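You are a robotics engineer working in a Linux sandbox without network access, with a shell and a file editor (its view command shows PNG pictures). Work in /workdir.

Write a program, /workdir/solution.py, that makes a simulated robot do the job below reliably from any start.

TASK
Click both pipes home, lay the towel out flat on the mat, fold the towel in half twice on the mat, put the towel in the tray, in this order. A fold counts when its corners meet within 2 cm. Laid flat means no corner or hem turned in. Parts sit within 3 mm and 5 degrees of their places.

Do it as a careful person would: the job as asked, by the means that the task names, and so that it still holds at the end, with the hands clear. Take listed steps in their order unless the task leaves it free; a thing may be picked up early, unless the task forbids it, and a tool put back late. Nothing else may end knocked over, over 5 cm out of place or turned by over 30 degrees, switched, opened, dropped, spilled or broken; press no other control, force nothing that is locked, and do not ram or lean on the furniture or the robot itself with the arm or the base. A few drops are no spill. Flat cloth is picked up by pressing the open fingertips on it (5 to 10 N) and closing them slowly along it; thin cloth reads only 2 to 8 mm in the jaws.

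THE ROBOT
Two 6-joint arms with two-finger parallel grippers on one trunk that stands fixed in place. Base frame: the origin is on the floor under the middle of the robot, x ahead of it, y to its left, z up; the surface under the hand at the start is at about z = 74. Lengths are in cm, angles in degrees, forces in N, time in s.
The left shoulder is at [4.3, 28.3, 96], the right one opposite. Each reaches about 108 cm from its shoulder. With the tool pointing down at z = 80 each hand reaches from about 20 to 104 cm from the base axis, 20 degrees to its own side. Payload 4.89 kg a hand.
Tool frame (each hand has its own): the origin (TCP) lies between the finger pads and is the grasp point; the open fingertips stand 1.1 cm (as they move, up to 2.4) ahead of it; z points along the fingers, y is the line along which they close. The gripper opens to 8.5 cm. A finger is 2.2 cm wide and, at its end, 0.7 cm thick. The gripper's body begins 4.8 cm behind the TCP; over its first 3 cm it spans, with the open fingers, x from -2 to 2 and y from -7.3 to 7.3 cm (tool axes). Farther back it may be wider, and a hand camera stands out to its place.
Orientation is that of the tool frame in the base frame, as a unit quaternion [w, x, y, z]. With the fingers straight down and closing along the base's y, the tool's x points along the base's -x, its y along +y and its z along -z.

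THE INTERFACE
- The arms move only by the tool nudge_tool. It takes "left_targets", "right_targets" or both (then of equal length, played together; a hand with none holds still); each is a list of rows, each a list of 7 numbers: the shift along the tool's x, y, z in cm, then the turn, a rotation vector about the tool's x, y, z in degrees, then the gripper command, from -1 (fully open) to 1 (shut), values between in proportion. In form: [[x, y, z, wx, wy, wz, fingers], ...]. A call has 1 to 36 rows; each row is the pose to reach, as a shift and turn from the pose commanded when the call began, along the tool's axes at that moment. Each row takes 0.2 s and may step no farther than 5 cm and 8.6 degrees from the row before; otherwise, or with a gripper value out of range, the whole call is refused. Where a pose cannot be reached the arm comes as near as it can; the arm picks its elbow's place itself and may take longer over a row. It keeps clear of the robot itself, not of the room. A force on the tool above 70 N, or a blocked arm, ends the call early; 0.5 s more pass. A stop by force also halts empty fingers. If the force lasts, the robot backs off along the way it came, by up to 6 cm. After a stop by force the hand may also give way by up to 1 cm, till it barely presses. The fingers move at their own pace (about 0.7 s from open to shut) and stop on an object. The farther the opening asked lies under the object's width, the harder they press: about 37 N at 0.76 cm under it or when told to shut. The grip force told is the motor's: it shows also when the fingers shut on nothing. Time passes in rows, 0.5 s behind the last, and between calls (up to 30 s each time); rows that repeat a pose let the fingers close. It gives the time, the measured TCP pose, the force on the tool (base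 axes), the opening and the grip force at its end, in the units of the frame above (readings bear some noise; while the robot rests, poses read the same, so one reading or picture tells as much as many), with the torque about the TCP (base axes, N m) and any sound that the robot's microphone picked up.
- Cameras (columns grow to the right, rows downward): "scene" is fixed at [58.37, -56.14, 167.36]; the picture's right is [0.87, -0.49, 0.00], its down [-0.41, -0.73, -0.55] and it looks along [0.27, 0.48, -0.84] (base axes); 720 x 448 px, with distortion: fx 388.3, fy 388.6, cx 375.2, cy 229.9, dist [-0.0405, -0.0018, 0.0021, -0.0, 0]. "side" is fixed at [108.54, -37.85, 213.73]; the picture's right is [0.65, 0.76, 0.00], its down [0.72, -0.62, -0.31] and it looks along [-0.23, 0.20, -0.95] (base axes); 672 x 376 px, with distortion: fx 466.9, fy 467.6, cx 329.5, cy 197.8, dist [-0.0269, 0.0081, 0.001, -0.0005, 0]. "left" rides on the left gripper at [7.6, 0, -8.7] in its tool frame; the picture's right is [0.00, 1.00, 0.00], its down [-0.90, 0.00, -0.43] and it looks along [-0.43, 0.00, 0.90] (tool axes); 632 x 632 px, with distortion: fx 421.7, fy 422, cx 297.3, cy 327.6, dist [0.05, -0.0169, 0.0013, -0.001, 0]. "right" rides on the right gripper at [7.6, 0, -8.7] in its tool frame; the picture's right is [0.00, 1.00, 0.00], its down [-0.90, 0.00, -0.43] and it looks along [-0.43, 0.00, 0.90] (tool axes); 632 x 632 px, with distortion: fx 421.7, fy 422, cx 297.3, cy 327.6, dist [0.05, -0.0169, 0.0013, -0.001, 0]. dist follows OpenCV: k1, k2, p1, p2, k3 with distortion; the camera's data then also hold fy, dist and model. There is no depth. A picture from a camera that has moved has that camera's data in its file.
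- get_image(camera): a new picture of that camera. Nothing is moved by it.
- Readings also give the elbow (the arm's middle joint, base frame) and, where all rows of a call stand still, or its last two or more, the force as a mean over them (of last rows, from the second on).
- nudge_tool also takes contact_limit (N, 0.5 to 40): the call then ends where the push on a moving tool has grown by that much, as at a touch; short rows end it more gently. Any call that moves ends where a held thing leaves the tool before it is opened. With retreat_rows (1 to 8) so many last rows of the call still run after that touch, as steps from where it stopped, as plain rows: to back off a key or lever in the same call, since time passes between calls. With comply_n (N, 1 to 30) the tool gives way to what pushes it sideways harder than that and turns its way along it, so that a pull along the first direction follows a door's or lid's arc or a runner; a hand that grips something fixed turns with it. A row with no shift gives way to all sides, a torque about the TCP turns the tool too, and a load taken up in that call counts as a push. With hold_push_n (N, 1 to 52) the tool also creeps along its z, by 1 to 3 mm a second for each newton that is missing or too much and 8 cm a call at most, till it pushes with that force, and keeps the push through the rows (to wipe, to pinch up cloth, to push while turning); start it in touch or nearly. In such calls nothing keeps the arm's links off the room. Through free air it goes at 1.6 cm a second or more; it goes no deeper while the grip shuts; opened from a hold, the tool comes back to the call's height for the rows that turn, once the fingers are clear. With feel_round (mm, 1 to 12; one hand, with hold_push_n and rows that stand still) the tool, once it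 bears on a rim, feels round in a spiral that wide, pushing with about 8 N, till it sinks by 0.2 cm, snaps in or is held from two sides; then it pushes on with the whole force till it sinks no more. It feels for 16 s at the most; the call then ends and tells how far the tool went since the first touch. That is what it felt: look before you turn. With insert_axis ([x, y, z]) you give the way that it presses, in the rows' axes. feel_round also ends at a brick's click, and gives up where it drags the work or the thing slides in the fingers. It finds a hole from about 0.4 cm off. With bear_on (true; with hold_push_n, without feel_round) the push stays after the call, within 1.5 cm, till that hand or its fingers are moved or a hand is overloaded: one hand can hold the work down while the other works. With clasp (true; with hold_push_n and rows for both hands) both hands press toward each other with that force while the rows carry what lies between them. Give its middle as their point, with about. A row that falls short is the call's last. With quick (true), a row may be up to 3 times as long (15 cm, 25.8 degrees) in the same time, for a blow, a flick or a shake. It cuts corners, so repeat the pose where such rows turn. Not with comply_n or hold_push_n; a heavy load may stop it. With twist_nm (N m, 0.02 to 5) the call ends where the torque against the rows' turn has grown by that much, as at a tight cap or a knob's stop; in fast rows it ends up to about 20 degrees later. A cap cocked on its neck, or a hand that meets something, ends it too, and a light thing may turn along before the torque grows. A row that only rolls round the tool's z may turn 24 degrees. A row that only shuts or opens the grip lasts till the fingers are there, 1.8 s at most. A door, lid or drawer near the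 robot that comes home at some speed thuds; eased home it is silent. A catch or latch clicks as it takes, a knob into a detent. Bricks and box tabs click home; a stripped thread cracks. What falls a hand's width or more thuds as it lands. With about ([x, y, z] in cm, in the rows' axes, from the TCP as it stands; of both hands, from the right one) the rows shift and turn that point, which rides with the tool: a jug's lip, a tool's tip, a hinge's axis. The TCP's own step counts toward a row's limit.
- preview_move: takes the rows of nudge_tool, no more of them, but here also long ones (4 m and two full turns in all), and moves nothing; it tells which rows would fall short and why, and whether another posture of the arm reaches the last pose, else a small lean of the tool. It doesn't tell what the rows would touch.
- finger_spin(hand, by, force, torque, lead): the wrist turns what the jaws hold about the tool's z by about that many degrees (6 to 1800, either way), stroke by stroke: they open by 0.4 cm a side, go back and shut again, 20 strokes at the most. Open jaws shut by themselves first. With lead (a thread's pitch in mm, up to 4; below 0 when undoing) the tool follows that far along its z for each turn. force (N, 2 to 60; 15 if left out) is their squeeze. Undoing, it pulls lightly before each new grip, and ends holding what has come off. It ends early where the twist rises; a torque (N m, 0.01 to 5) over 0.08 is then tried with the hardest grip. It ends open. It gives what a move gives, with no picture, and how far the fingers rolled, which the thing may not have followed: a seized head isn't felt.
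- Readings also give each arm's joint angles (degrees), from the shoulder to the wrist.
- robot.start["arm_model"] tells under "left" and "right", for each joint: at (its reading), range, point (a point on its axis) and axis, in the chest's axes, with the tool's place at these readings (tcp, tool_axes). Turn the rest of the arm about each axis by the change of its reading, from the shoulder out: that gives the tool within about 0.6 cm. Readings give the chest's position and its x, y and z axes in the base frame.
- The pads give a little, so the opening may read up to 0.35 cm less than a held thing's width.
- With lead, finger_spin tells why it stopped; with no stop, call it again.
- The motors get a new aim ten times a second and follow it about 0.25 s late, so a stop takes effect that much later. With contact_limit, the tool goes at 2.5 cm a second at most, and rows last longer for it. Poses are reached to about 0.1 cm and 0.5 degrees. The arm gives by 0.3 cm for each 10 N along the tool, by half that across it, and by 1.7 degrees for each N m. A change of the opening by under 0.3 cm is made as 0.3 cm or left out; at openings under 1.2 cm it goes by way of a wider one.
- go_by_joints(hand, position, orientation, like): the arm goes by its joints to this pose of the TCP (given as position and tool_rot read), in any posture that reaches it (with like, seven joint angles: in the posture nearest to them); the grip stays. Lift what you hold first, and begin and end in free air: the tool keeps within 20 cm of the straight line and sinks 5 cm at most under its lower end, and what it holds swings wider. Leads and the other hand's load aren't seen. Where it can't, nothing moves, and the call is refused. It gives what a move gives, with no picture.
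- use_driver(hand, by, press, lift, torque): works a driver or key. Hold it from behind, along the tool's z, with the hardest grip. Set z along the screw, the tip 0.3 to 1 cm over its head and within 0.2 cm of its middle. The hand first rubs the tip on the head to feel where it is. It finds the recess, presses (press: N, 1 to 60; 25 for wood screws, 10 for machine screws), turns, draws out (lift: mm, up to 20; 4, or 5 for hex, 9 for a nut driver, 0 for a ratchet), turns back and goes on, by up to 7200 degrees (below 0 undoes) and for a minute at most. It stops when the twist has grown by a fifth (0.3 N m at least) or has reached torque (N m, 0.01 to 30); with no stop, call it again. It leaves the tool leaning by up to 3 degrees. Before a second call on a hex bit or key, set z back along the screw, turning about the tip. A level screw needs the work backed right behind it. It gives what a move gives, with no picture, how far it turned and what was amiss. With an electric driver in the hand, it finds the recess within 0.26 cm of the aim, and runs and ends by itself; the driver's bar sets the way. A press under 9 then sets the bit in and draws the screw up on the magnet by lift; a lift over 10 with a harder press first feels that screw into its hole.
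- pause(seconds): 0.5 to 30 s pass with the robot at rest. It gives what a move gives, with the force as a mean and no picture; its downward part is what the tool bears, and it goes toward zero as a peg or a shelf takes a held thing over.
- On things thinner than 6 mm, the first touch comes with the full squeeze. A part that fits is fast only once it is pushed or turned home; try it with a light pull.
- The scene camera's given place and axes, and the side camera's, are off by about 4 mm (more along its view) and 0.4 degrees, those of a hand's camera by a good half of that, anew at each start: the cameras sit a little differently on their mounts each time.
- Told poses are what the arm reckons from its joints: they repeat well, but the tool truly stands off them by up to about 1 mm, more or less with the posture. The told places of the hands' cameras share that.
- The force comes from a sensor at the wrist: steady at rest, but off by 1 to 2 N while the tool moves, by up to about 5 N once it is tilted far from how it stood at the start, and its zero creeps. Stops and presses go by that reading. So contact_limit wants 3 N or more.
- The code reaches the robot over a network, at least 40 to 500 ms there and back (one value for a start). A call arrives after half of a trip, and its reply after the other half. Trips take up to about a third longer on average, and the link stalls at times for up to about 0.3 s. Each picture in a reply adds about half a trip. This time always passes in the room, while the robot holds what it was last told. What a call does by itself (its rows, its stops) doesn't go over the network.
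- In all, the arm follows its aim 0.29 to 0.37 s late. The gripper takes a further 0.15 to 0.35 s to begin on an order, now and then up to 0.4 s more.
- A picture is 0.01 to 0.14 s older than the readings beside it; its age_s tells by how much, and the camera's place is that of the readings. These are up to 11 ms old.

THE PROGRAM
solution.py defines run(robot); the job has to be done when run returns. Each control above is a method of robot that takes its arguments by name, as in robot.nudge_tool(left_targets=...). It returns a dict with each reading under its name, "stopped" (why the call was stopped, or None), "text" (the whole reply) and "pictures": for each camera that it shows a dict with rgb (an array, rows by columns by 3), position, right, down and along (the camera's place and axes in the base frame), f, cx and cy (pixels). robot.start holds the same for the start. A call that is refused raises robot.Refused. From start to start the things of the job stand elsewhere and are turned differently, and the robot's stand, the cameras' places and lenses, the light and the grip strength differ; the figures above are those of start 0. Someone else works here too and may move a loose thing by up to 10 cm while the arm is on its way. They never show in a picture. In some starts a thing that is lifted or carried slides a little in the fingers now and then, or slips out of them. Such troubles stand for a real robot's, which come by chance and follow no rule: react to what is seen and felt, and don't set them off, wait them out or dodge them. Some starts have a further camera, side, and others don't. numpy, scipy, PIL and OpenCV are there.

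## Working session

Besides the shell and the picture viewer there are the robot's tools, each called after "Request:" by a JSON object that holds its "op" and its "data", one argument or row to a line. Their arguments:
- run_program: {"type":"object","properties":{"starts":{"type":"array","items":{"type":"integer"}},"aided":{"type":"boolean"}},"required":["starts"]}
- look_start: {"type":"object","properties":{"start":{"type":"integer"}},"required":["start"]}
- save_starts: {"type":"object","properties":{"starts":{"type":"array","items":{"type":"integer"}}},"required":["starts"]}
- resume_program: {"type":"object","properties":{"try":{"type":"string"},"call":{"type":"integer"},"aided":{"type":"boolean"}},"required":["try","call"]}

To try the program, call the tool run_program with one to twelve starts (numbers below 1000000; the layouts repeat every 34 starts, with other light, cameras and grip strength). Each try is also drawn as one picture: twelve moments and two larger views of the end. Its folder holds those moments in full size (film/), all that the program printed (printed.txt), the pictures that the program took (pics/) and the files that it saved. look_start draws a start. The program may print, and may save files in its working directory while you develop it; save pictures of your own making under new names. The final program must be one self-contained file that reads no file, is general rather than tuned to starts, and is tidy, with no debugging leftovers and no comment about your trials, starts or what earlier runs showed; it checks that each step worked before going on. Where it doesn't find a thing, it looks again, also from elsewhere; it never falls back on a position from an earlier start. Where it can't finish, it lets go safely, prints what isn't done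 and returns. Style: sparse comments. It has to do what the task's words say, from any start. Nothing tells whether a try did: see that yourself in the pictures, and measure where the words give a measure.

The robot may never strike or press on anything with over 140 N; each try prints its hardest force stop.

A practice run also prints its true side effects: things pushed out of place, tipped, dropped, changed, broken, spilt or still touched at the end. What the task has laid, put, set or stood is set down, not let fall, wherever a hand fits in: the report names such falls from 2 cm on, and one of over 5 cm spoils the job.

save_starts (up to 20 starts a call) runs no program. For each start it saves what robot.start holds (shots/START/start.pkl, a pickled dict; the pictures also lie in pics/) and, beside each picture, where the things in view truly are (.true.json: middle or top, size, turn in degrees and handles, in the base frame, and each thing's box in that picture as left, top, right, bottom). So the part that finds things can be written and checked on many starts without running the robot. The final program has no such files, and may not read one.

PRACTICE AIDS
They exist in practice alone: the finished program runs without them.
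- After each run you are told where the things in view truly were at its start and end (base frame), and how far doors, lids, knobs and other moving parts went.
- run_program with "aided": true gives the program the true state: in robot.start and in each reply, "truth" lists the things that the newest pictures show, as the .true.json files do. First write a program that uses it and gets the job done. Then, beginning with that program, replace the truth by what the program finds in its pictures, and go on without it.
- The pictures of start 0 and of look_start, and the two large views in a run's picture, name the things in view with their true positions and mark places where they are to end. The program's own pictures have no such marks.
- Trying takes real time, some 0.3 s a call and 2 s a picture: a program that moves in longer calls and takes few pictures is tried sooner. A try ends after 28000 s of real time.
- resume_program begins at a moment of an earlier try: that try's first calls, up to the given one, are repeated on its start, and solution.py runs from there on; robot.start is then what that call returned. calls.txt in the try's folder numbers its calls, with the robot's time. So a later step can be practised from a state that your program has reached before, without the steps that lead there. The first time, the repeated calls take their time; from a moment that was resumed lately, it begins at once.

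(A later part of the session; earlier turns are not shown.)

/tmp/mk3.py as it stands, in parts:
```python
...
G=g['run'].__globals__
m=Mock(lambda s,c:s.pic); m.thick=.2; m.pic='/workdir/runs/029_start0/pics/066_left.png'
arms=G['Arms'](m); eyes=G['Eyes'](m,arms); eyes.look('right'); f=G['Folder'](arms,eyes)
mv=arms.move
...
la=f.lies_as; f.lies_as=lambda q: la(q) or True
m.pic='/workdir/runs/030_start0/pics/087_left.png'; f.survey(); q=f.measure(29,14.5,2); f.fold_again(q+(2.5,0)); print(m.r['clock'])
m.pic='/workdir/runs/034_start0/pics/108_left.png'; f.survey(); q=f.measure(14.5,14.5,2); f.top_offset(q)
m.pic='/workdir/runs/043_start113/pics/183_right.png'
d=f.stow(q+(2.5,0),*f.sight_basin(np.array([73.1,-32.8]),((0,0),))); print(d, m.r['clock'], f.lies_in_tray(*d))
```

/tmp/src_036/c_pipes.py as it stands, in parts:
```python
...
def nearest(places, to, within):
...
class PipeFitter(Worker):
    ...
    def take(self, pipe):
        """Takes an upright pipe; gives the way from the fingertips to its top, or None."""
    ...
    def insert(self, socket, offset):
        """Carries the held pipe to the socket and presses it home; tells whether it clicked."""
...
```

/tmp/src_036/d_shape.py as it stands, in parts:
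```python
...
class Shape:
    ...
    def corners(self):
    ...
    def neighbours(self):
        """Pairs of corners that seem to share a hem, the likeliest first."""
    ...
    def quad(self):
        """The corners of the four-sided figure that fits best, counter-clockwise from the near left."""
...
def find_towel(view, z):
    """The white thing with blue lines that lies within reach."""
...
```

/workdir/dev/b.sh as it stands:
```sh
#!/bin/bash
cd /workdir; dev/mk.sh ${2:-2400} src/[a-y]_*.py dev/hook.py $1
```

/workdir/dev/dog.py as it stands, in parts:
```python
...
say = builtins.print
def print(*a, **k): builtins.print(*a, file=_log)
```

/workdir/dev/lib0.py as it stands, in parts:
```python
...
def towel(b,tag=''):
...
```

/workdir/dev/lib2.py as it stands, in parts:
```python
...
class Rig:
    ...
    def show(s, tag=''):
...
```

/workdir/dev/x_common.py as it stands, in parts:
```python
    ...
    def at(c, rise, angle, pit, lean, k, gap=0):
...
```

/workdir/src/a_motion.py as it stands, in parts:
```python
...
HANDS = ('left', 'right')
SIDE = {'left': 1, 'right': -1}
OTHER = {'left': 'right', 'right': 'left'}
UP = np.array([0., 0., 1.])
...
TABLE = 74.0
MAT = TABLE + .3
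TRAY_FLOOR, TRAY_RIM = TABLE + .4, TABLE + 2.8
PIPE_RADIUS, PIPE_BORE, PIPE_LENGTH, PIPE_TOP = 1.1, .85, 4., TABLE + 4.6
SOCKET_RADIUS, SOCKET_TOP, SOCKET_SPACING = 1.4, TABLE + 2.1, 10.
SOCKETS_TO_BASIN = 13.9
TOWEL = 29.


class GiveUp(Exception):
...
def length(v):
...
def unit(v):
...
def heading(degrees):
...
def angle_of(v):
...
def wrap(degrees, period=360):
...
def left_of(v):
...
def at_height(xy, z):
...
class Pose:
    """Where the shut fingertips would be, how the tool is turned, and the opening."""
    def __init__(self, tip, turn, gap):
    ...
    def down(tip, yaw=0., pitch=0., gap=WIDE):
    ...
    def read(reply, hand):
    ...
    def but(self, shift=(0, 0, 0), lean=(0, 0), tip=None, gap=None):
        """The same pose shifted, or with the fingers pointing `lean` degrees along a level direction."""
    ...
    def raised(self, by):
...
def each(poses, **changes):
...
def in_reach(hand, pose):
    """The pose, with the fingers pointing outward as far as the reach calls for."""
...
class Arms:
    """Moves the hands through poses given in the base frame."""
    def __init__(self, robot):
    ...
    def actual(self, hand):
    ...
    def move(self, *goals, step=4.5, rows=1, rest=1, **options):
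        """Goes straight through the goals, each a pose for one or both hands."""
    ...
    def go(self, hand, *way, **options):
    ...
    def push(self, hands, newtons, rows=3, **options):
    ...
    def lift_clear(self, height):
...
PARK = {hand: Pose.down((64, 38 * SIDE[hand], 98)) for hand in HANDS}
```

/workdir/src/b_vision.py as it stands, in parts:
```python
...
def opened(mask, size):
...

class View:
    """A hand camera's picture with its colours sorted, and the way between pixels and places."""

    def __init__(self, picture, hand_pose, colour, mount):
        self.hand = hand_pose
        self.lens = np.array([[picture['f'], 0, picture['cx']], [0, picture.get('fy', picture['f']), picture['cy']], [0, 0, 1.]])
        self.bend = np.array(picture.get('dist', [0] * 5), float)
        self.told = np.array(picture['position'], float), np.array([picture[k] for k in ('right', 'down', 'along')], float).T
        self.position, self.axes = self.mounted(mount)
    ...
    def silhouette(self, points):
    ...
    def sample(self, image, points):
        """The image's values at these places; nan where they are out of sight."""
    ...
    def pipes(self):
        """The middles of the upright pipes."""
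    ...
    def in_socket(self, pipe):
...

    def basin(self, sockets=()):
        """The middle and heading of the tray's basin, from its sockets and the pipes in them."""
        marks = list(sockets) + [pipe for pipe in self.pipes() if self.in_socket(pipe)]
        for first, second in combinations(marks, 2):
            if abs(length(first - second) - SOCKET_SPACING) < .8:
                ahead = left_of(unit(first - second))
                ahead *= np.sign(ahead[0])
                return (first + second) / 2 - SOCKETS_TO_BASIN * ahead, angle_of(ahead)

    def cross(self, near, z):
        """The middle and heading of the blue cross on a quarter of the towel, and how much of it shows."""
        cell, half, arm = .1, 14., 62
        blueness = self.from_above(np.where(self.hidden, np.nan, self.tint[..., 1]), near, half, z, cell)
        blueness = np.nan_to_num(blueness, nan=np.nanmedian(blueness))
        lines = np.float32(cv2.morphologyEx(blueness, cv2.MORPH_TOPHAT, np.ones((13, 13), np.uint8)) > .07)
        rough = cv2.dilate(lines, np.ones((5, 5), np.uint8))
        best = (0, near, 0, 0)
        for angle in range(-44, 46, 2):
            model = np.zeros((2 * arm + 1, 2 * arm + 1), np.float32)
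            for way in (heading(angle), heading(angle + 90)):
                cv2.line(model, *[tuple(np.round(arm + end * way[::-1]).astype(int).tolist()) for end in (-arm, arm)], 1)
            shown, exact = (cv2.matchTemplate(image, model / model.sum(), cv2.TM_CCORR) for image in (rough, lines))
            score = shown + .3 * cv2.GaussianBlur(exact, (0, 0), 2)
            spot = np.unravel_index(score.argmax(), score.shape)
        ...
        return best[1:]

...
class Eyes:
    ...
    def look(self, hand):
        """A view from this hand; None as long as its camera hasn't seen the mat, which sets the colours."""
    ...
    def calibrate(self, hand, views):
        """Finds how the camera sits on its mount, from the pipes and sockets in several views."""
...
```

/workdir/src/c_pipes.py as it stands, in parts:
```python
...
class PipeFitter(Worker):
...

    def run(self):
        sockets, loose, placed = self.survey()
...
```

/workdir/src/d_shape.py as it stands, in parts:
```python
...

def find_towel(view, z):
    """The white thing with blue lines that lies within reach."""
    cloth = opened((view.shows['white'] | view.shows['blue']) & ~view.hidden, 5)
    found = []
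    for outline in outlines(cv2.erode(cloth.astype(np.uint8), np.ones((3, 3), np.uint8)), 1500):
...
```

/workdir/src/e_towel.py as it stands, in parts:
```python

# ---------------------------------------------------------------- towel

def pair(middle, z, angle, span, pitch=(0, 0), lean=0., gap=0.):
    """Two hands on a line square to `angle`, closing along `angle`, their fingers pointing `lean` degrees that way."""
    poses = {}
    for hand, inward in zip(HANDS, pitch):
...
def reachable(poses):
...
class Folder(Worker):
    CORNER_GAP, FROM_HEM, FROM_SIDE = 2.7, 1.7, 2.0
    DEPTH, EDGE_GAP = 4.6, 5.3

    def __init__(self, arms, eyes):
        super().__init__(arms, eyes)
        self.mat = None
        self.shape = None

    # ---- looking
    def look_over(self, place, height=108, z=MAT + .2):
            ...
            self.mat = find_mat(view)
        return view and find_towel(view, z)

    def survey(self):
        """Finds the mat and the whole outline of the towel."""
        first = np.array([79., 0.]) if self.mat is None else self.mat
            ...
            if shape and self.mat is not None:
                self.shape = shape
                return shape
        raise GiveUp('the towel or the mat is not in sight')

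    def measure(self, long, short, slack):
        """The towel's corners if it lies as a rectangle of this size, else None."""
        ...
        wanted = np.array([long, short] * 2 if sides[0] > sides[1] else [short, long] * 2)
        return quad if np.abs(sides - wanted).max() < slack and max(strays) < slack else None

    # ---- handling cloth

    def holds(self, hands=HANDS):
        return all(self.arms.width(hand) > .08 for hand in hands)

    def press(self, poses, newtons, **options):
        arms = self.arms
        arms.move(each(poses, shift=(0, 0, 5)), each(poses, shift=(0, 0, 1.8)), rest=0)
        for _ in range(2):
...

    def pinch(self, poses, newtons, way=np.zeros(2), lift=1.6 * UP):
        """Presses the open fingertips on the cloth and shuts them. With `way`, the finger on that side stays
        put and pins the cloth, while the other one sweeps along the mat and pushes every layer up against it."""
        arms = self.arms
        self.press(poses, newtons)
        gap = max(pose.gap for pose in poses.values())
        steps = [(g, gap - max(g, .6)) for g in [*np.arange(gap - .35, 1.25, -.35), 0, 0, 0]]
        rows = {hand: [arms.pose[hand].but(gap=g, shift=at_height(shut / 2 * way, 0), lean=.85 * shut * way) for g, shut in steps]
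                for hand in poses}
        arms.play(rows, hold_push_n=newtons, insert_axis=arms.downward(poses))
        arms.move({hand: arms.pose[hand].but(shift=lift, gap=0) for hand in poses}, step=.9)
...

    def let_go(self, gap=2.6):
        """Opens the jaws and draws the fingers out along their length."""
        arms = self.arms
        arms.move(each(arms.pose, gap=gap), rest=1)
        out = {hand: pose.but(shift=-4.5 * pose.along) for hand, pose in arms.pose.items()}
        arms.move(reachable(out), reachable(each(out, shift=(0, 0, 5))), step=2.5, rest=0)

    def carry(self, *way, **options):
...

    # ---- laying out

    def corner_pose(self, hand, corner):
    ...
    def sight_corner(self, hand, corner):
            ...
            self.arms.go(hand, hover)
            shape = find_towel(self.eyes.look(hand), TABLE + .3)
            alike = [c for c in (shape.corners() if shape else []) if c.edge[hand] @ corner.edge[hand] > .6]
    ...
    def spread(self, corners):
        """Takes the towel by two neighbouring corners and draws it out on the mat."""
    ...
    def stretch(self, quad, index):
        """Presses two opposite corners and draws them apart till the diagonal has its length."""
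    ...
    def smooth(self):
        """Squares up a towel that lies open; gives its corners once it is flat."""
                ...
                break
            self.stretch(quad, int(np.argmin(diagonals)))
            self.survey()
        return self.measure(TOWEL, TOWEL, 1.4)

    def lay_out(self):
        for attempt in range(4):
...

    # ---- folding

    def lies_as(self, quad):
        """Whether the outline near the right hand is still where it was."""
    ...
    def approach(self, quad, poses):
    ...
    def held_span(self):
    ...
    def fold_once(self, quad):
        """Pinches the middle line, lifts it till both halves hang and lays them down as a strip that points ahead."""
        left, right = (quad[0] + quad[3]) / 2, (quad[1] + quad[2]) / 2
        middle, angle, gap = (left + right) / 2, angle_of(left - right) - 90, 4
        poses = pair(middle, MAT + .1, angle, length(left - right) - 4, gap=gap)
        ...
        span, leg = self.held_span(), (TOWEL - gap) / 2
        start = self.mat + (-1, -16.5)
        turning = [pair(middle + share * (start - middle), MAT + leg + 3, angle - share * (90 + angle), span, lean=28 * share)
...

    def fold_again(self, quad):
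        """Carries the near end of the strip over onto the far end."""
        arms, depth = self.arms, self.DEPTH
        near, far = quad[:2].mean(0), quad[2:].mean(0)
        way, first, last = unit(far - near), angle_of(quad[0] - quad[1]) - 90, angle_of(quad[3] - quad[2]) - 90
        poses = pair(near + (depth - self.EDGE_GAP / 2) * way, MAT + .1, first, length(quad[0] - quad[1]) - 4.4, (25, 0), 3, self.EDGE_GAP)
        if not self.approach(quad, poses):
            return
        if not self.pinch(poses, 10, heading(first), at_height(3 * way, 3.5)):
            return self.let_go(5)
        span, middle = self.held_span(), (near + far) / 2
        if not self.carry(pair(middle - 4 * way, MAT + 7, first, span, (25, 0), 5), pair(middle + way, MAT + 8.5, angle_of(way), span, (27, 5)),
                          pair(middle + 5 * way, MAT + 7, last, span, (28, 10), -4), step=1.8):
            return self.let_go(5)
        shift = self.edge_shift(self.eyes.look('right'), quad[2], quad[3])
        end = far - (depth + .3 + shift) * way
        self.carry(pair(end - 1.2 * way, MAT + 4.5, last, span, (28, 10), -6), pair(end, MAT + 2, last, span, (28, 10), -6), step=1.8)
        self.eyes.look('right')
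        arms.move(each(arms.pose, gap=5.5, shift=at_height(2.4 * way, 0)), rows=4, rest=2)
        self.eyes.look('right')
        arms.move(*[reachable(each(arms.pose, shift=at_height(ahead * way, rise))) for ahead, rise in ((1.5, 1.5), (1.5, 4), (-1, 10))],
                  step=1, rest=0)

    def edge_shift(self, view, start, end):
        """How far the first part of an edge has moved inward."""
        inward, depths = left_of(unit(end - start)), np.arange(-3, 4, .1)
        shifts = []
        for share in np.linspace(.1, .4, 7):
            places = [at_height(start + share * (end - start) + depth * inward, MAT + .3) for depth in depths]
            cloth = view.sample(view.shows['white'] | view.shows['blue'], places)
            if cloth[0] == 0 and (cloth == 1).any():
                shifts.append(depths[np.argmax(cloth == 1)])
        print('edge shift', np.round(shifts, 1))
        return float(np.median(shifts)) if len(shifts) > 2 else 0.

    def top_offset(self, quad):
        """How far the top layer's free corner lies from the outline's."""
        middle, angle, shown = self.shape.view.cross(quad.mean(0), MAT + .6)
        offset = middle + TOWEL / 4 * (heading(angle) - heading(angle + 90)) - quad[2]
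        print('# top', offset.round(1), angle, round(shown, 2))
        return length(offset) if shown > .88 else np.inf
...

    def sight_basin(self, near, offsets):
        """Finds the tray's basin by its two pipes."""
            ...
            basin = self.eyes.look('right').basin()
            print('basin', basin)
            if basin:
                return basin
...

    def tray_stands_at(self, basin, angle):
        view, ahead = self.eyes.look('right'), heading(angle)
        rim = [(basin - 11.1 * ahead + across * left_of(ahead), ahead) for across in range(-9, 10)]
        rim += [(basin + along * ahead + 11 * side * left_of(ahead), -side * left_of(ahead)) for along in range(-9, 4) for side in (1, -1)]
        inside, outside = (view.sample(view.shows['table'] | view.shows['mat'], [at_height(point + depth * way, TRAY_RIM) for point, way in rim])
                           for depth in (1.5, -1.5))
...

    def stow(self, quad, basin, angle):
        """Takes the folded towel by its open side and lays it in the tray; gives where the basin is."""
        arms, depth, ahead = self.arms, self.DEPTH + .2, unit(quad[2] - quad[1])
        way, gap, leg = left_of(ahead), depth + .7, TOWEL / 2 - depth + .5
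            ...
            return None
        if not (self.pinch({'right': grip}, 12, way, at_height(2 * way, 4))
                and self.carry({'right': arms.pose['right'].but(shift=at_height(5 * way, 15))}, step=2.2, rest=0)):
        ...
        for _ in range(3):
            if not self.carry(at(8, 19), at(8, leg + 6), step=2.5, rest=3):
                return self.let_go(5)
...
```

View /workdir/dev/m.png

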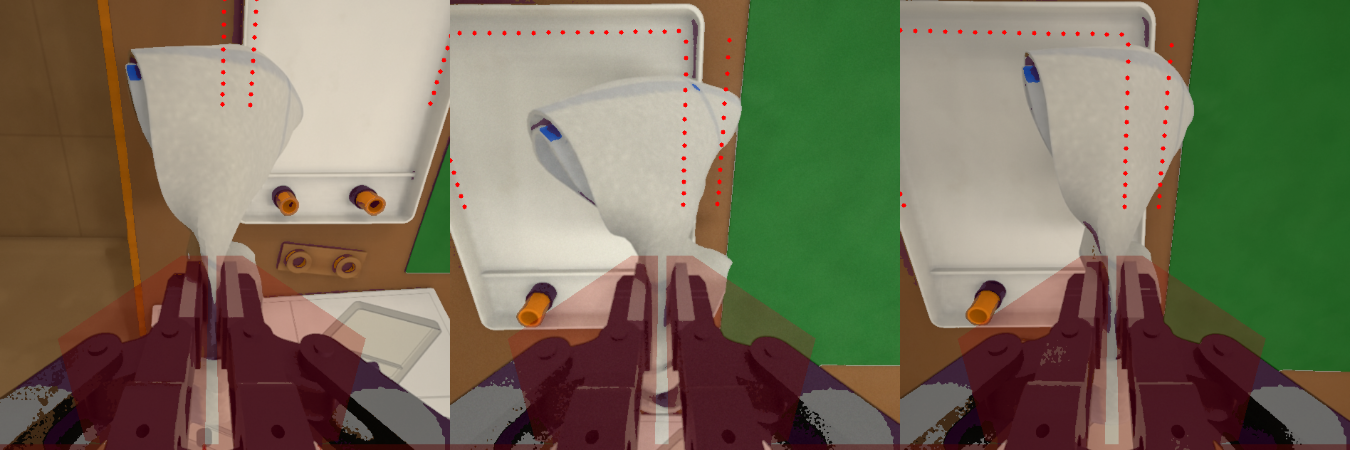

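```bash
cd /workdir && python3 - <<'EOF'
s=open('src/e_towel.py').read()
s=s.replace("    DEPTH, EDGE_GAP = 4.6, 5.3\n","")
s=s.replace('''    def pinch(self, poses, newtons, way=np.zeros(2), lift=1.6 * UP):
        """Presses the open fingertips on the cloth and shuts them. With `way`, the finger on that side stays
        put and pins the cloth, while the other one sweeps along the mat and pushes every layer up against it."""
        arms = self.arms
        self.press(poses, newtons)
        gap = max(pose.gap for pose in poses.values())
        steps = [(g, gap - max(g, .6)) for g in [*np.arange(gap - .35, 1.25, -.35), 0, 0, 0]]
        rows = {hand: [arms.pose[hand].but(gap=g, shift=at_height(shut / 2 * way, 0), lean=.85 * shut * way) for g, shut in steps]
                for hand in poses}
''','''    def pinch(self, poses, newtons, way=np.zeros(2), tilt=0., lift=1.6 * UP):
        """Presses the open fingertips on the cloth and shuts them. With `way`, the finger on that side stays put
        and pins the cloth, while the hand tilts so that the other one sweeps every layer up from the mat."""
        arms = self.arms
        self.press(poses, newtons)
        gap = max(pose.gap for pose in poses.values())
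        steps = [(g, gap - max(g, .6)) for g in [*np.arange(gap - .35, 1.25, -.35), 0, 0, 0]]
        rows = {hand: [arms.pose[hand].but(gap=g, shift=at_height(shut / 2 * way, 0), lean=tilt * shut / (gap - .6) * way)
                       for g, shut in steps] for hand in poses}
''')
s=s.replace("middle, angle, gap = (left + right) / 2, angle_of(left - right) - 90, 4","middle, angle, gap = (left + right) / 2, angle_of(left - right) - 90.5, 4")
s=s.replace("start = self.mat + (-1, -16.5)","start = self.mat + (-1.7, -16.5)")
a=s.index('    def fold_again('); b=s.index('    def top_offset(')
s=s[:a]+'''    def fold_again(self, quad):
        """Carries the near end of the strip over onto the far end."""
        arms, depth, gap = self.arms, 2.3, 3.
        near, far = quad[:2].mean(0), quad[2:].mean(0)
        way, first, last = unit(far - near), angle_of(quad[0] - quad[1]) - 90, angle_of(quad[3] - quad[2]) - 90
        poses = pair(near + (depth - gap / 2) * way, MAT + .1, first, length(quad[0] - quad[1]) - 4.4, (25, 0), 6, gap)
        if not self.approach(quad, poses):
            return
        held = self.pinch(poses, 9, heading(first), 6, at_height(2.5 * way, 3.5))
        span = self.held_span()
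        held = held and self.carry(pair(near + 9.4 * way, MAT + 8.5, first, span, (25, 0), 5), step=1.8)
        if not held or self.left_behind(quad[1], way):
            arms.move(*[each(poses, shift=at_height(ahead * way, rise), lean=25 * way, gap=0) for ahead, rise in ((3, 4), (1, 1.2))], step=1.5)
            return self.let_go()
        if not self.carry(pair(far - 13.3 * way, MAT + 10.4, angle_of(way), span, (27, 5)),
                          pair(far - 7.8 * way, MAT + 8, last, span, (28, 10), -4),
                          pair(far - 4.5 * way, MAT + 5.5, last, span, (28, 10), -6), step=1.8):
            return self.let_go()
        view, across = self.eyes.look('right'), unit(quad[3] - quad[2])
        far = (far - way * self.edge_shift(view, quad[2], across, -way, np.arange(1.5, 6, .5))
               + across * self.edge_shift(view, quad[2], -way, across, np.arange(1.5, 3.6, .4)))
        self.carry(pair(far - (depth - .6) * way, MAT + 2, last, span, (28, 10), -6), step=1.5)
        arms.move(each(arms.pose, gap=gap, shift=at_height(1.2 * way, 0)), rows=4, rest=2)
        arms.move(*[reachable(each(arms.pose, shift=at_height(ahead * way, rise))) for ahead, rise in ((.5, 2.5), (-2, 9))], step=1.5, rest=0)

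    def left_behind(self, corner, way):
        """Whether a layer still lies where the lifted end has been."""
        view = self.eyes.look('right')
        places = [at_height(corner + along * way + across * left_of(way), MAT + .1)
                  for along in np.arange(1, 5.1, .5) for across in np.arange(.5, 4, .5)]
        cloth = view.sample(view.shows['white'] | view.shows['blue'], places)
        print('left behind', np.nansum(cloth), np.isfinite(cloth).sum())
        return np.nansum(cloth) > 5

    def edge_shift(self, view, corner, along, inward, distances):
        """How far an edge has moved inward, close to its corner."""
        depths, shifts = np.arange(-2.5, 3, .1), []
        for distance in distances:
            places = [at_height(corner + distance * along + depth * inward, MAT + .5) for depth in depths]
            cloth = view.sample(view.shows['white'] | view.shows['blue'], places)
            if cloth[0] == 0 and (cloth == 1).any():
                shifts.append(depths[np.argmax(cloth == 1)])
        print('# shift', np.round(shifts, 1))
        return float(np.median(shifts)) if len(shifts) > 2 else 0.

'''+s[b:]
a=s.index('    def tray_stands_at('); b=s.index('    def stow(')
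s=s[:a]+'''    def tray_stands_at(self, basin, angle):
        pipe = basin + SOCKETS_TO_BASIN * heading(angle) - SOCKET_SPACING / 2 * heading(angle + 90)
        return nearest(self.eyes.look('right').pipes(), pipe, 1.2) is not None

'''+s[b:]
s=s.replace("arms, depth, ahead = self.arms, self.DEPTH + .2, unit(quad[2] - quad[1])","arms, depth, ahead = self.arms, 4.8, unit(quad[2] - quad[1])")
s=s.replace("self.pinch({'right': grip}, 12, way, at_height(2 * way, 4))","self.pinch({'right': grip}, 12, way, 4, at_height(2 * way, 4))")
s=s.replace("at(8, 19), at(8, leg + 6)","at(8, 19), at(8, leg + 7)")
s=s.replace("        print('basin', basin)\n","        print('# basin', basin and np.round([*basin[0], basin[1]], 1))\n")
open('src/e_towel.py','w').write(s)
EOF
grep -n "lean\b" src/e_towel.py | head -3; dev/b.sh dev/r_full.py; python3 /tmp/mk3.py; grep -e '#' -e 'left beh' /tmp/log.txt; grep -B3 -A1 "NOT ARR" runs/048_start122/log.txt | cut -c1-200
```

```text
5:def pair(middle, z, angle, span, pitch=(0, 0), lean=0., gap=0.):
6:    """Two hands on a line square to `angle`, closing along `angle`, their fingers pointing `lean` degrees that way."""
10:        poses[hand] = Pose.down(tip, angle - 90 * SIDE[hand], inward, gap).but(lean=lean * heading(angle))
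26.9
52.0
(array([ 72.39978583, -32.51351261]), -0.030722244773711174) 87.3 True
left behind 63.0 63
# top [-0.9 -0.5] -2 1.0
# basin [ 72.4 -32.5  -0. ]
# in tray [0.2 1.3] 2 1.0
pinched t 181.6 | l [78.9, 14.19, 75.73] F[-0.9, 1.1, -1.0] w0.2 | r [80.03, -11.21, 75.63] F[-0.2, 0.5, -0.9] w0.24  
carried t 187.6 | l [90.81, -14.7, 89.84] F[0.7, 2.0, -1.4] w0.2 | r [65.52, -14.77, 89.88] F[0.2, 0.7, -1.2] w0.24  
carried t 191.4 | l [90.81, 5.26, 75.73] F[0.7, 2.5, -2.0] w0.2 | r [65.39, 5.23, 75.72] F[0.6, 1.5, -1.6] w0.24  
   NOT ARRIVED 194.3 None {'left': [-0.0, -1.0, -5.9], 'right': [-0.0, -0.1, -5.0]}
      TRUTH 201.5 towel ([[92.9, -8.0, 75.4], [64.0, -7.9, 75.1], [63.7, -7.6, 74.8], [92.9, -7.7, 75.0]], 'top', 75.4, 'D', [28.9, 0.5, 29.2, 0.5, 29.2, 28.9])
```

```bash
cd /workdir && python3 - <<'EOF'
s=open('src/e_towel.py').read()

s=s.replace('''    def __init__(self, arms, eyes):
        super().__init__(arms, eyes)
        self.mat = None
        self.shape = None
''','''    def __init__(self, arms, eyes):
        super().__init__(arms, eyes)
        self.mat = self.shape = self.basin = None
        self.stage = HEAP
''')
s=s.replace('''# ---------------------------------------------------------------- towel
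''','''# ---------------------------------------------------------------- towel

HEAP, FLAT, STRIP, SQUARE, STOWED = range(5)

''')
s=s.replace("return view and find_towel(view, z)","return view and find_towel(view, z, self.basin)")
s=s.replace("shape = find_towel(self.eyes.look(hand), TABLE + .3)","shape = find_towel(self.eyes.look(hand), TABLE + .3, self.basin)")
s=s.replace('''        """Finds the mat and the whole outline of the towel."""''','''        """Finds the mat and the towel's outline; tells whether both are in sight."""''')
s=s.replace('''                self.shape = shape
                return shape
        raise GiveUp('the towel or the mat is not in sight')
''','''                self.shape = shape
                return True
        return False
''')
s=s.replace('''        return quad if np.abs(sides - wanted).max() < slack and max(strays) < slack else None
''','''        return quad if np.abs(sides - wanted).max() < slack and max(strays) < slack else None

    def ready(self, long, short, slack):
        """The same, if it also lies on the mat with its long side ahead."""
        quad = self.measure(long, short, slack)
        if quad is None or np.abs(quad - self.mat).max() > MAT_SIZE / 2 - .5:
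            return None
        ahead = quad[2] - quad[1]
        return quad if abs(length(ahead) - long) < slack and abs(angle_of(ahead)) < 30 else None
''')

s=s.replace('''    # ---- laying out
''','''    def draw_across(self, hand):
        """Lifts the towel by one hand till it hangs free and draws it out across the mat."""
        arms, way = self.arms, np.array([0., SIDE[hand]])
        arms.lift_clear(84)
        arms.move({hand: in_reach(hand, arms.pose[hand].but(tip=at_height(arms.pose[hand].tip[:2], 104))),
                   OTHER[hand]: PARK[OTHER[hand]]}, step=3, rest=0)
        start = self.mat + (-1, 5) - 17 * way
        course = ((6, 41, 0), (0, 41, 0), (0, 37, 5), (14, 24, 15), (28, 10, 25), (36, 3.5, 25), (38, 1.8, 15))
        self.carry(*[{hand: Pose.down(at_height(start + ahead * way, MAT + rise), gap=0).but(lean=-lean * way)}
                     for ahead, rise, lean in course], step=3)
        self.let_go(5, [hand])

    def put_down(self):
        """Lays down whatever the hands still hold of the towel."""
        arms = self.arms
        holding = [hand for hand in HANDS if arms.pose[hand].gap == 0 and self.holds([hand])]
        if len(holding) == 1 and arms.pose[holding[0]].tip[2] > MAT + 6:
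            return self.draw_across(holding[0])
        if holding:
            low = {hand: arms.pose[hand].but(tip=at_height(arms.pose[hand].tip[:2], MAT + 1.5)) for hand in holding}
            arms.move(reachable(low), step=2, contact_limit=8)
            self.let_go(4, holding)

    # ---- laying out
''')
s=s.replace('''    def let_go(self, gap=2.6):
        """Opens the jaws and draws the fingers out along their length."""
        arms = self.arms
        arms.move(each(arms.pose, gap=gap), rest=1)
        out = {hand: pose.but(shift=-4.5 * pose.along) for hand, pose in arms.pose.items()}
        arms.move(reachable(out), reachable(each(out, shift=(0, 0, 5))), step=2.5, rest=0)
''','''    def let_go(self, gap, hands=HANDS):
        """Opens the jaws and draws the fingers out along their length."""
        arms = self.arms
        arms.move({hand: arms.pose[hand].but(gap=gap) for hand in hands}, rest=1)
        arms.move(reachable({hand: arms.pose[hand].but(shift=-4.5 * arms.pose[hand].along) for hand in hands}), step=2.5, rest=0)
''')
s=s.replace('''            self.stretch(quad, int(np.argmin(diagonals)))
            self.survey()
        return self.measure(TOWEL, TOWEL, 1.4)
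''','''            self.stretch(quad, int(np.argmin(diagonals)))
            if not self.survey():
                return None
        return self.ready(TOWEL, TOWEL, 1.4)
''')
a=s.index('    def lay_out('); b=s.index('    # ---- folding')
s=s[:a]+'''    def shake_out(self, attempt):
        """Pinches the towel near a corner, or else near its edge, and draws it across the mat."""
        shape = self.shape
        spots = [(c.at, unit(c.edge['left'] + c.edge['right'])) for c in sorted(shape.corners(), key=lambda c: c.doubt)]
        tips = sorted(shape.points[::40], key=lambda p: -length(p - shape.middle))[:3]
        spots = [(at, way) for at, way in spots + [(p, unit(shape.middle - p)) for p in tips] if 58 < at[0] < 98]
        at, way = spots[attempt % min(len(spots), 3)] if spots else (shape.middle, heading(0))
        self.pull_out(at + 3.3 * way, wrap(angle_of(way), 180), TABLE + .3)

    def pull_out(self, spot, yaw, z):
        hand = 'left' if spot[1] > self.mat[1] else 'right'
        pose = in_reach(hand, Pose.down(at_height(spot, z), yaw, 0, 3.2))
        self.arms.move({hand: in_reach(hand, pose.raised(16)), OTHER[hand]: PARK[OTHER[hand]]}, rest=0)
        if self.pinch({hand: pose}, 7):
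            self.draw_across(hand)

    def lay_out(self, attempt):
        pairs = [p for p in self.shape.neighbours() if all(self.corner_pose(hand, p[hand]) for hand in HANDS)]
        print('# lay out', attempt, 'pairs', len(pairs), 'area', round(self.shape.area))
        if pairs:
            self.spread(pairs[0])
        else:
            self.shake_out(attempt)

'''+s[b:]

s=s.replace('''        if not self.approach(quad, poses):
            return
        if not self.pinch(poses, 7):
            return self.let_go()
''','''        if not (self.approach(quad, poses) and self.pinch(poses, 7)):
            return
''')
s=s.replace('''            return self.let_go()
        if not self.carry(pair(far - 13.3''','''            return self.let_go(2.6)
        if not self.carry(pair(far - 13.3''')
s=s.replace('''(28, 10), -6), step=1.8):
            return self.let_go()
''','''(28, 10), -6), step=1.8):
            return
''')
a=s.index('    def sight_basin(')
s=s[:a]+'''    def sight_basin(self, offsets):
        """Finds the tray's basin by its two pipes."""
        arms = self.arms
        for offset in offsets:
            pose = Pose.down(at_height(self.basin[0] + offset, 101), gap=arms.pose['right'].gap)
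            arms.move({'left': PARK['left'], 'right': in_reach('right', pose)}, step=3, rest=2)
            view = self.eyes.look('right')
            basin = view.basin()
            print('# basin', basin and np.round([*basin[0], basin[1]], 1))
            if basin:
                self.basin = basin
                return view
        raise GiveUp('the tray is not in sight')

    def over_basin(self, across, rise, lean=0., gap=0.):
        middle, angle = self.basin
        tip = at_height(middle + 1.3 * heading(angle) + across * heading(angle + 90), TRAY_FLOOR + rise)
        return {'right': Pose.down(tip, angle, 0, gap).but(lean=lean * heading(angle + 90))}

    def tray_unmoved(self):
        middle, angle = self.basin
        pipe = middle + SOCKETS_TO_BASIN * heading(angle) - SOCKET_SPACING / 2 * heading(angle + 90)
        return nearest(self.eyes.look('right').pipes(), pipe, 1.2) is not None

    def stow(self, quad):
        """Takes the folded towel by its open side and lays it in the tray; tells whether it got there."""
        arms, over, depth, gap = self.arms, self.over_basin, 4.8, 5.5
        self.sight_basin(self.EMPTY_HANDED)
        ahead = unit(quad[2] - quad[1])
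        way, leg = left_of(ahead), TOWEL / 2 - depth + .5
        grip = Pose.down(at_height(quad[1:3].mean(0) + ahead + (depth - gap / 2) * way, MAT + .1), angle_of(ahead), 0, gap).but(lean=4 * way)
        arms.go('right', in_reach('right', grip.raised(14)), in_reach('right', grip.raised(8)))
        if not (self.lies_as(quad) and self.pinch({'right': grip}, 12, way, 4, at_height(2 * way, 4))
                and self.carry({'right': arms.pose['right'].but(shift=at_height(5 * way, 15))}, step=2.2, rest=0)):
            return False
        for looks_left in (2, 1, 0):
            if not self.carry(over(8, 19), over(8, leg + 7), step=2.5, rest=3):
                return False
            if not looks_left or self.tray_unmoved():
                break
            self.sight_basin(self.PAST_TOWEL)
        self.carry(over(8, leg + .5, 5), over(4.5, leg - 1, 15), over(1, .62 * leg, 20), over(-2.4, 3, 15), over(-3.3, 1.8, 10), step=1.5)
        arms.move(over(-3.3, 1.8, 10, 6), rest=3)
        arms.move(over(-3.8, 5, 10, 6), over(-3.8, 10, 5, 6), step=1.5, rest=0)
        return True

    def lies_in_tray(self):
        view = self.sight_basin(self.EMPTY_HANDED)
        basin, angle = self.basin
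        middle, _, shown = view.cross(basin, TRAY_FLOOR + .6)
        offset = np.abs([(middle - basin) @ heading(angle + side) for side in (0, 90)])
        print('# in tray', offset.round(1), round(shown, 2))
        return shown > .8 and offset.max() < 4

    # ---- the steps in their order

    def advance(self, attempt):
        """Does the next step for the towel as it is seen to lie; starts over where a step has come undone."""
        if self.stage >= STRIP and (quad := self.ready(TOWEL / 2, TOWEL / 2, 2.2)) is not None and self.top_offset(quad) < 2.2:
            self.stage = SQUARE
            if self.stow(quad) and self.lies_in_tray():
                self.stage = STOWED
        elif self.stage >= FLAT and (quad := self.ready(TOWEL, TOWEL / 2, 1.6)) is not None:
            self.stage = STRIP
            self.fold_again(quad)
        elif (quad := self.smooth()) is not None:
            self.stage = FLAT
            self.fold_once(quad)
        else:
            self.stage = HEAP
            self.lay_out(attempt)

    def run(self, basin):
        self.basin, unseen = basin, 0
        for attempt in range(30):
            if self.survey():
                self.advance(attempt)
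            elif self.stage == SQUARE and (unseen := unseen + 1) < 4:
                self.pull_out(self.basin[0] + 3 * heading(120 * unseen), 0, TRAY_FLOOR + .2)
            else:
                raise GiveUp('the towel or the mat is not in sight')
            if self.stage == STOWED:
                return
            self.put_down()
        raise GiveUp('the towel does not come to lie as it should')
'''
s=s.replace("    CORNER_GAP, FROM_HEM, FROM_SIDE = 2.7, 1.7, 2.0\n","""    CORNER_GAP, FROM_HEM, FROM_SIDE = 2.7, 1.7, 2.0
    EMPTY_HANDED = ((0, 0), (0, 12), (0, -12), (10, 0), (-10, 0))
    PAST_TOWEL = ((9, -14), (9, -22), (9, -6), (2, -14), (14, -14))
""")
open('src/e_towel.py','w').write(s)

s=open('src/a_motion.py').read()
s=s.replace("TOWEL = 29.\n","TOWEL, MAT_SIZE = 29., 39.\n")
open('src/a_motion.py','w').write(s)

s=open('src/d_shape.py').read()
s=s.replace('''def find_towel(view, z):
    """The white thing with blue lines that lies within reach."""
    cloth = opened((view.shows['white'] | view.shows['blue']) & ~view.hidden, 5)
''','''def find_towel(view, z, basin):
    """The white thing with blue lines that lies within reach, outside the tray."""
    middle, angle = basin
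    tray = [at_height(middle + along * heading(angle) + across * heading(angle + 90), level)
            for along in np.linspace(-11.7, 17.5, 8) for across in (-11.6, 11.6) for level in (TABLE, TRAY_RIM)]
    cloth = opened((view.shows['white'] | view.shows['blue']) & ~view.hidden & ~view.silhouette(tray), 5)
''')
open('src/d_shape.py','w').write(s)

s=open('src/c_pipes.py').read()
a=s.index('    def run(self):')
s=s[:a]+'''    def press_home(self, pipe):
        """Presses on a pipe that stands in its socket; tells whether it sits at its full depth."""
        arms, hand = self.arms, self.HAND
        top = Pose.down(at_height(pipe, PIPE_TOP), gap=0)
        arms.go(hand, top.raised(8).but(gap=self.GAP))
        pipe = nearest(self.eyes.look(hand).pipes(), pipe, 2)
        if pipe is None:
            return False
        top = top.but(tip=at_height(pipe, PIPE_TOP))
        arms.go(hand, top.raised(8), top.raised(3), rest=2)
        arms.go(hand, top.raised(-1), step=.4, rest=0, contact_limit=5)
        clicks = arms.clicks
        arms.push([hand], 35, rows=6)
        arms.show('pressed home')
        home = arms.clicks > clicks or arms.actual(hand).tip[2] < PIPE_TOP - .05
        arms.go(hand, arms.pose[hand].raised(7), step=2)
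        return home

    def run(self):
        """Clicks both pipes home; gives the place of the tray's basin."""
        sockets, loose, placed = self.survey()
        if sockets:
            self.calibrate(np.mean(sockets + loose, 0))
        home = set()
        for _ in range(8):
            basin = basin_of(sockets + placed)
            if basin is None:
                raise GiveUp('the sockets of the tray are not in sight')
            side = lambda place: bool((place - basin[0]) @ heading(basin[1] + 90) > 0)
            home &= {side(pipe) for pipe in placed}
            unsure = [pipe for pipe in placed if side(pipe) not in home]
            if len(home) == 2:
                return basin
            if unsure:
                place = unsure[0]
                clicked = self.press_home(place)
            elif sockets and loose:
                place = max(sockets, key=lambda socket: socket[1])
                offset = self.take(max(loose, key=lambda pipe: pipe[1]))
                clicked = offset is not None and self.insert(place, offset)
            else:
                raise GiveUp('no upright pipe is in sight')
            if clicked:
                home.add(side(place))
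            sockets, loose, placed = self.survey()
        raise GiveUp('a pipe does not click home')
'''
s=s.replace('''    def __init__(self, arms, eyes):
        super().__init__(arms, eyes)
        self.clicked = 0

''','')
open('src/c_pipes.py','w').write(s)

s=open('src/b_vision.py').read()
a=s.index('    def basin(self'); b=s.index('    def cross(')
s=s[:a]+'''    def basin(self):
        return basin_of([pipe for pipe in self.pipes() if self.in_socket(pipe)])

'''+s[b:]
s=s.replace('''class View:''','''def basin_of(sockets):
    """The middle and heading of the tray's basin, from the places of its two sockets."""
    for first, second in combinations(sockets, 2):
        if abs(length(first - second) - SOCKET_SPACING) < 1:
            ahead = left_of(unit(first - second))
            ahead *= np.sign(ahead[0])
            return (first + second) / 2 - SOCKETS_TO_BASIN * ahead, angle_of(ahead)


class View:''')
open('src/b_vision.py','w').write(s)
EOF
cat > src/f_main.py <<'EOF'


# ---------------------------------------------------------------- the job

def run(robot):
    arms = Arms(robot)
    eyes = Eyes(robot, arms)
    fitter, folder = PipeFitter(arms, eyes), Folder(arms, eyes)
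    basin = None
    try:
        arms.lift_clear(100)
        arms.go('left', PARK['left'], rest=0)
        basin = fitter.run()
        folder.run(basin)
    except (GiveUp, robot.Refused) as reason:
        steps = {'click both pipes home': basin is not None, 'lay the towel out flat': folder.stage >= FLAT,
                 'fold it twice': folder.stage >= SQUARE, 'put it in the tray': False}
        say(f'Stopped: {reason}. Not done: {", ".join(step for step, done in steps.items() if not done)}.')
        if basin is not None:
            folder.put_down()
    arms.lift_clear(95)
EOF
sed -i 's/if self.reply.get(.heard.): print/if not ok and not self.reply["stopped"]: print("   TEXT", self.reply["text"][:400].replace("\\n", " | "))\n    &/' dev/hook.py
echo "" > dev/none.py; dev/b.sh dev/none.py; python3 - <<'EOF'
s=open('/tmp/mk3.py').read()
s=s.replace("f=G['Folder'](arms,eyes)","f=G['Folder'](arms,eyes); f.basin=(np.array([73.1,-32.8]),0.)")
s=s[:s.index("d=f.stow")]+'''print(f.stow(q+(2.5,0)), f.lies_in_tray(), m.r['clock'])
m.pic='/workdir/runs/034_start0/pics/108_left.png'
for a in range(3): f.survey(); f.shake_out(a); f.put_down()
f.pull_out(np.array([73.,-32]),0,74.6); f.pull_out(np.array([73.,32]),0,74.6); print(m.r['clock'])
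try: f.run(f.basin)
except G['GiveUp'] as e: print(e, m.r['clock'])
P=G['PipeFitter'](arms,eyes); m.pic='/workdir/runs/043_start113/pics/183_right.png'; print(P.press_home(np.array([86.5,-27.6])))
'''
s=s.replace("f.fold_again(q+(2.5,0));","f.fold_again(q+(2.5,0)); f.left_behind=lambda *a:False; f.fold_again(q+(2.5,0));")
open('/tmp/mk3.py','w').write(s)
EOF
time python3 /tmp/mk3.py 2>&1 | tail -20; python3 /tmp/mk2.py 2>&1 | tail -3
```

```text
26.5
REACH right [90.4 -4.7 76.3] 0.4
73.4
True True 110.2
241.6
the towel does not come to lie as it should 1619.0
True
Stopped: the sockets of the tray are not in sight. Not done: click both pipes home, lay the towel out flat, fold it twice, put it in the tray.
ok 21.3
real	0m12.396s
user	0m12.066s
sys	0m0.482s
```

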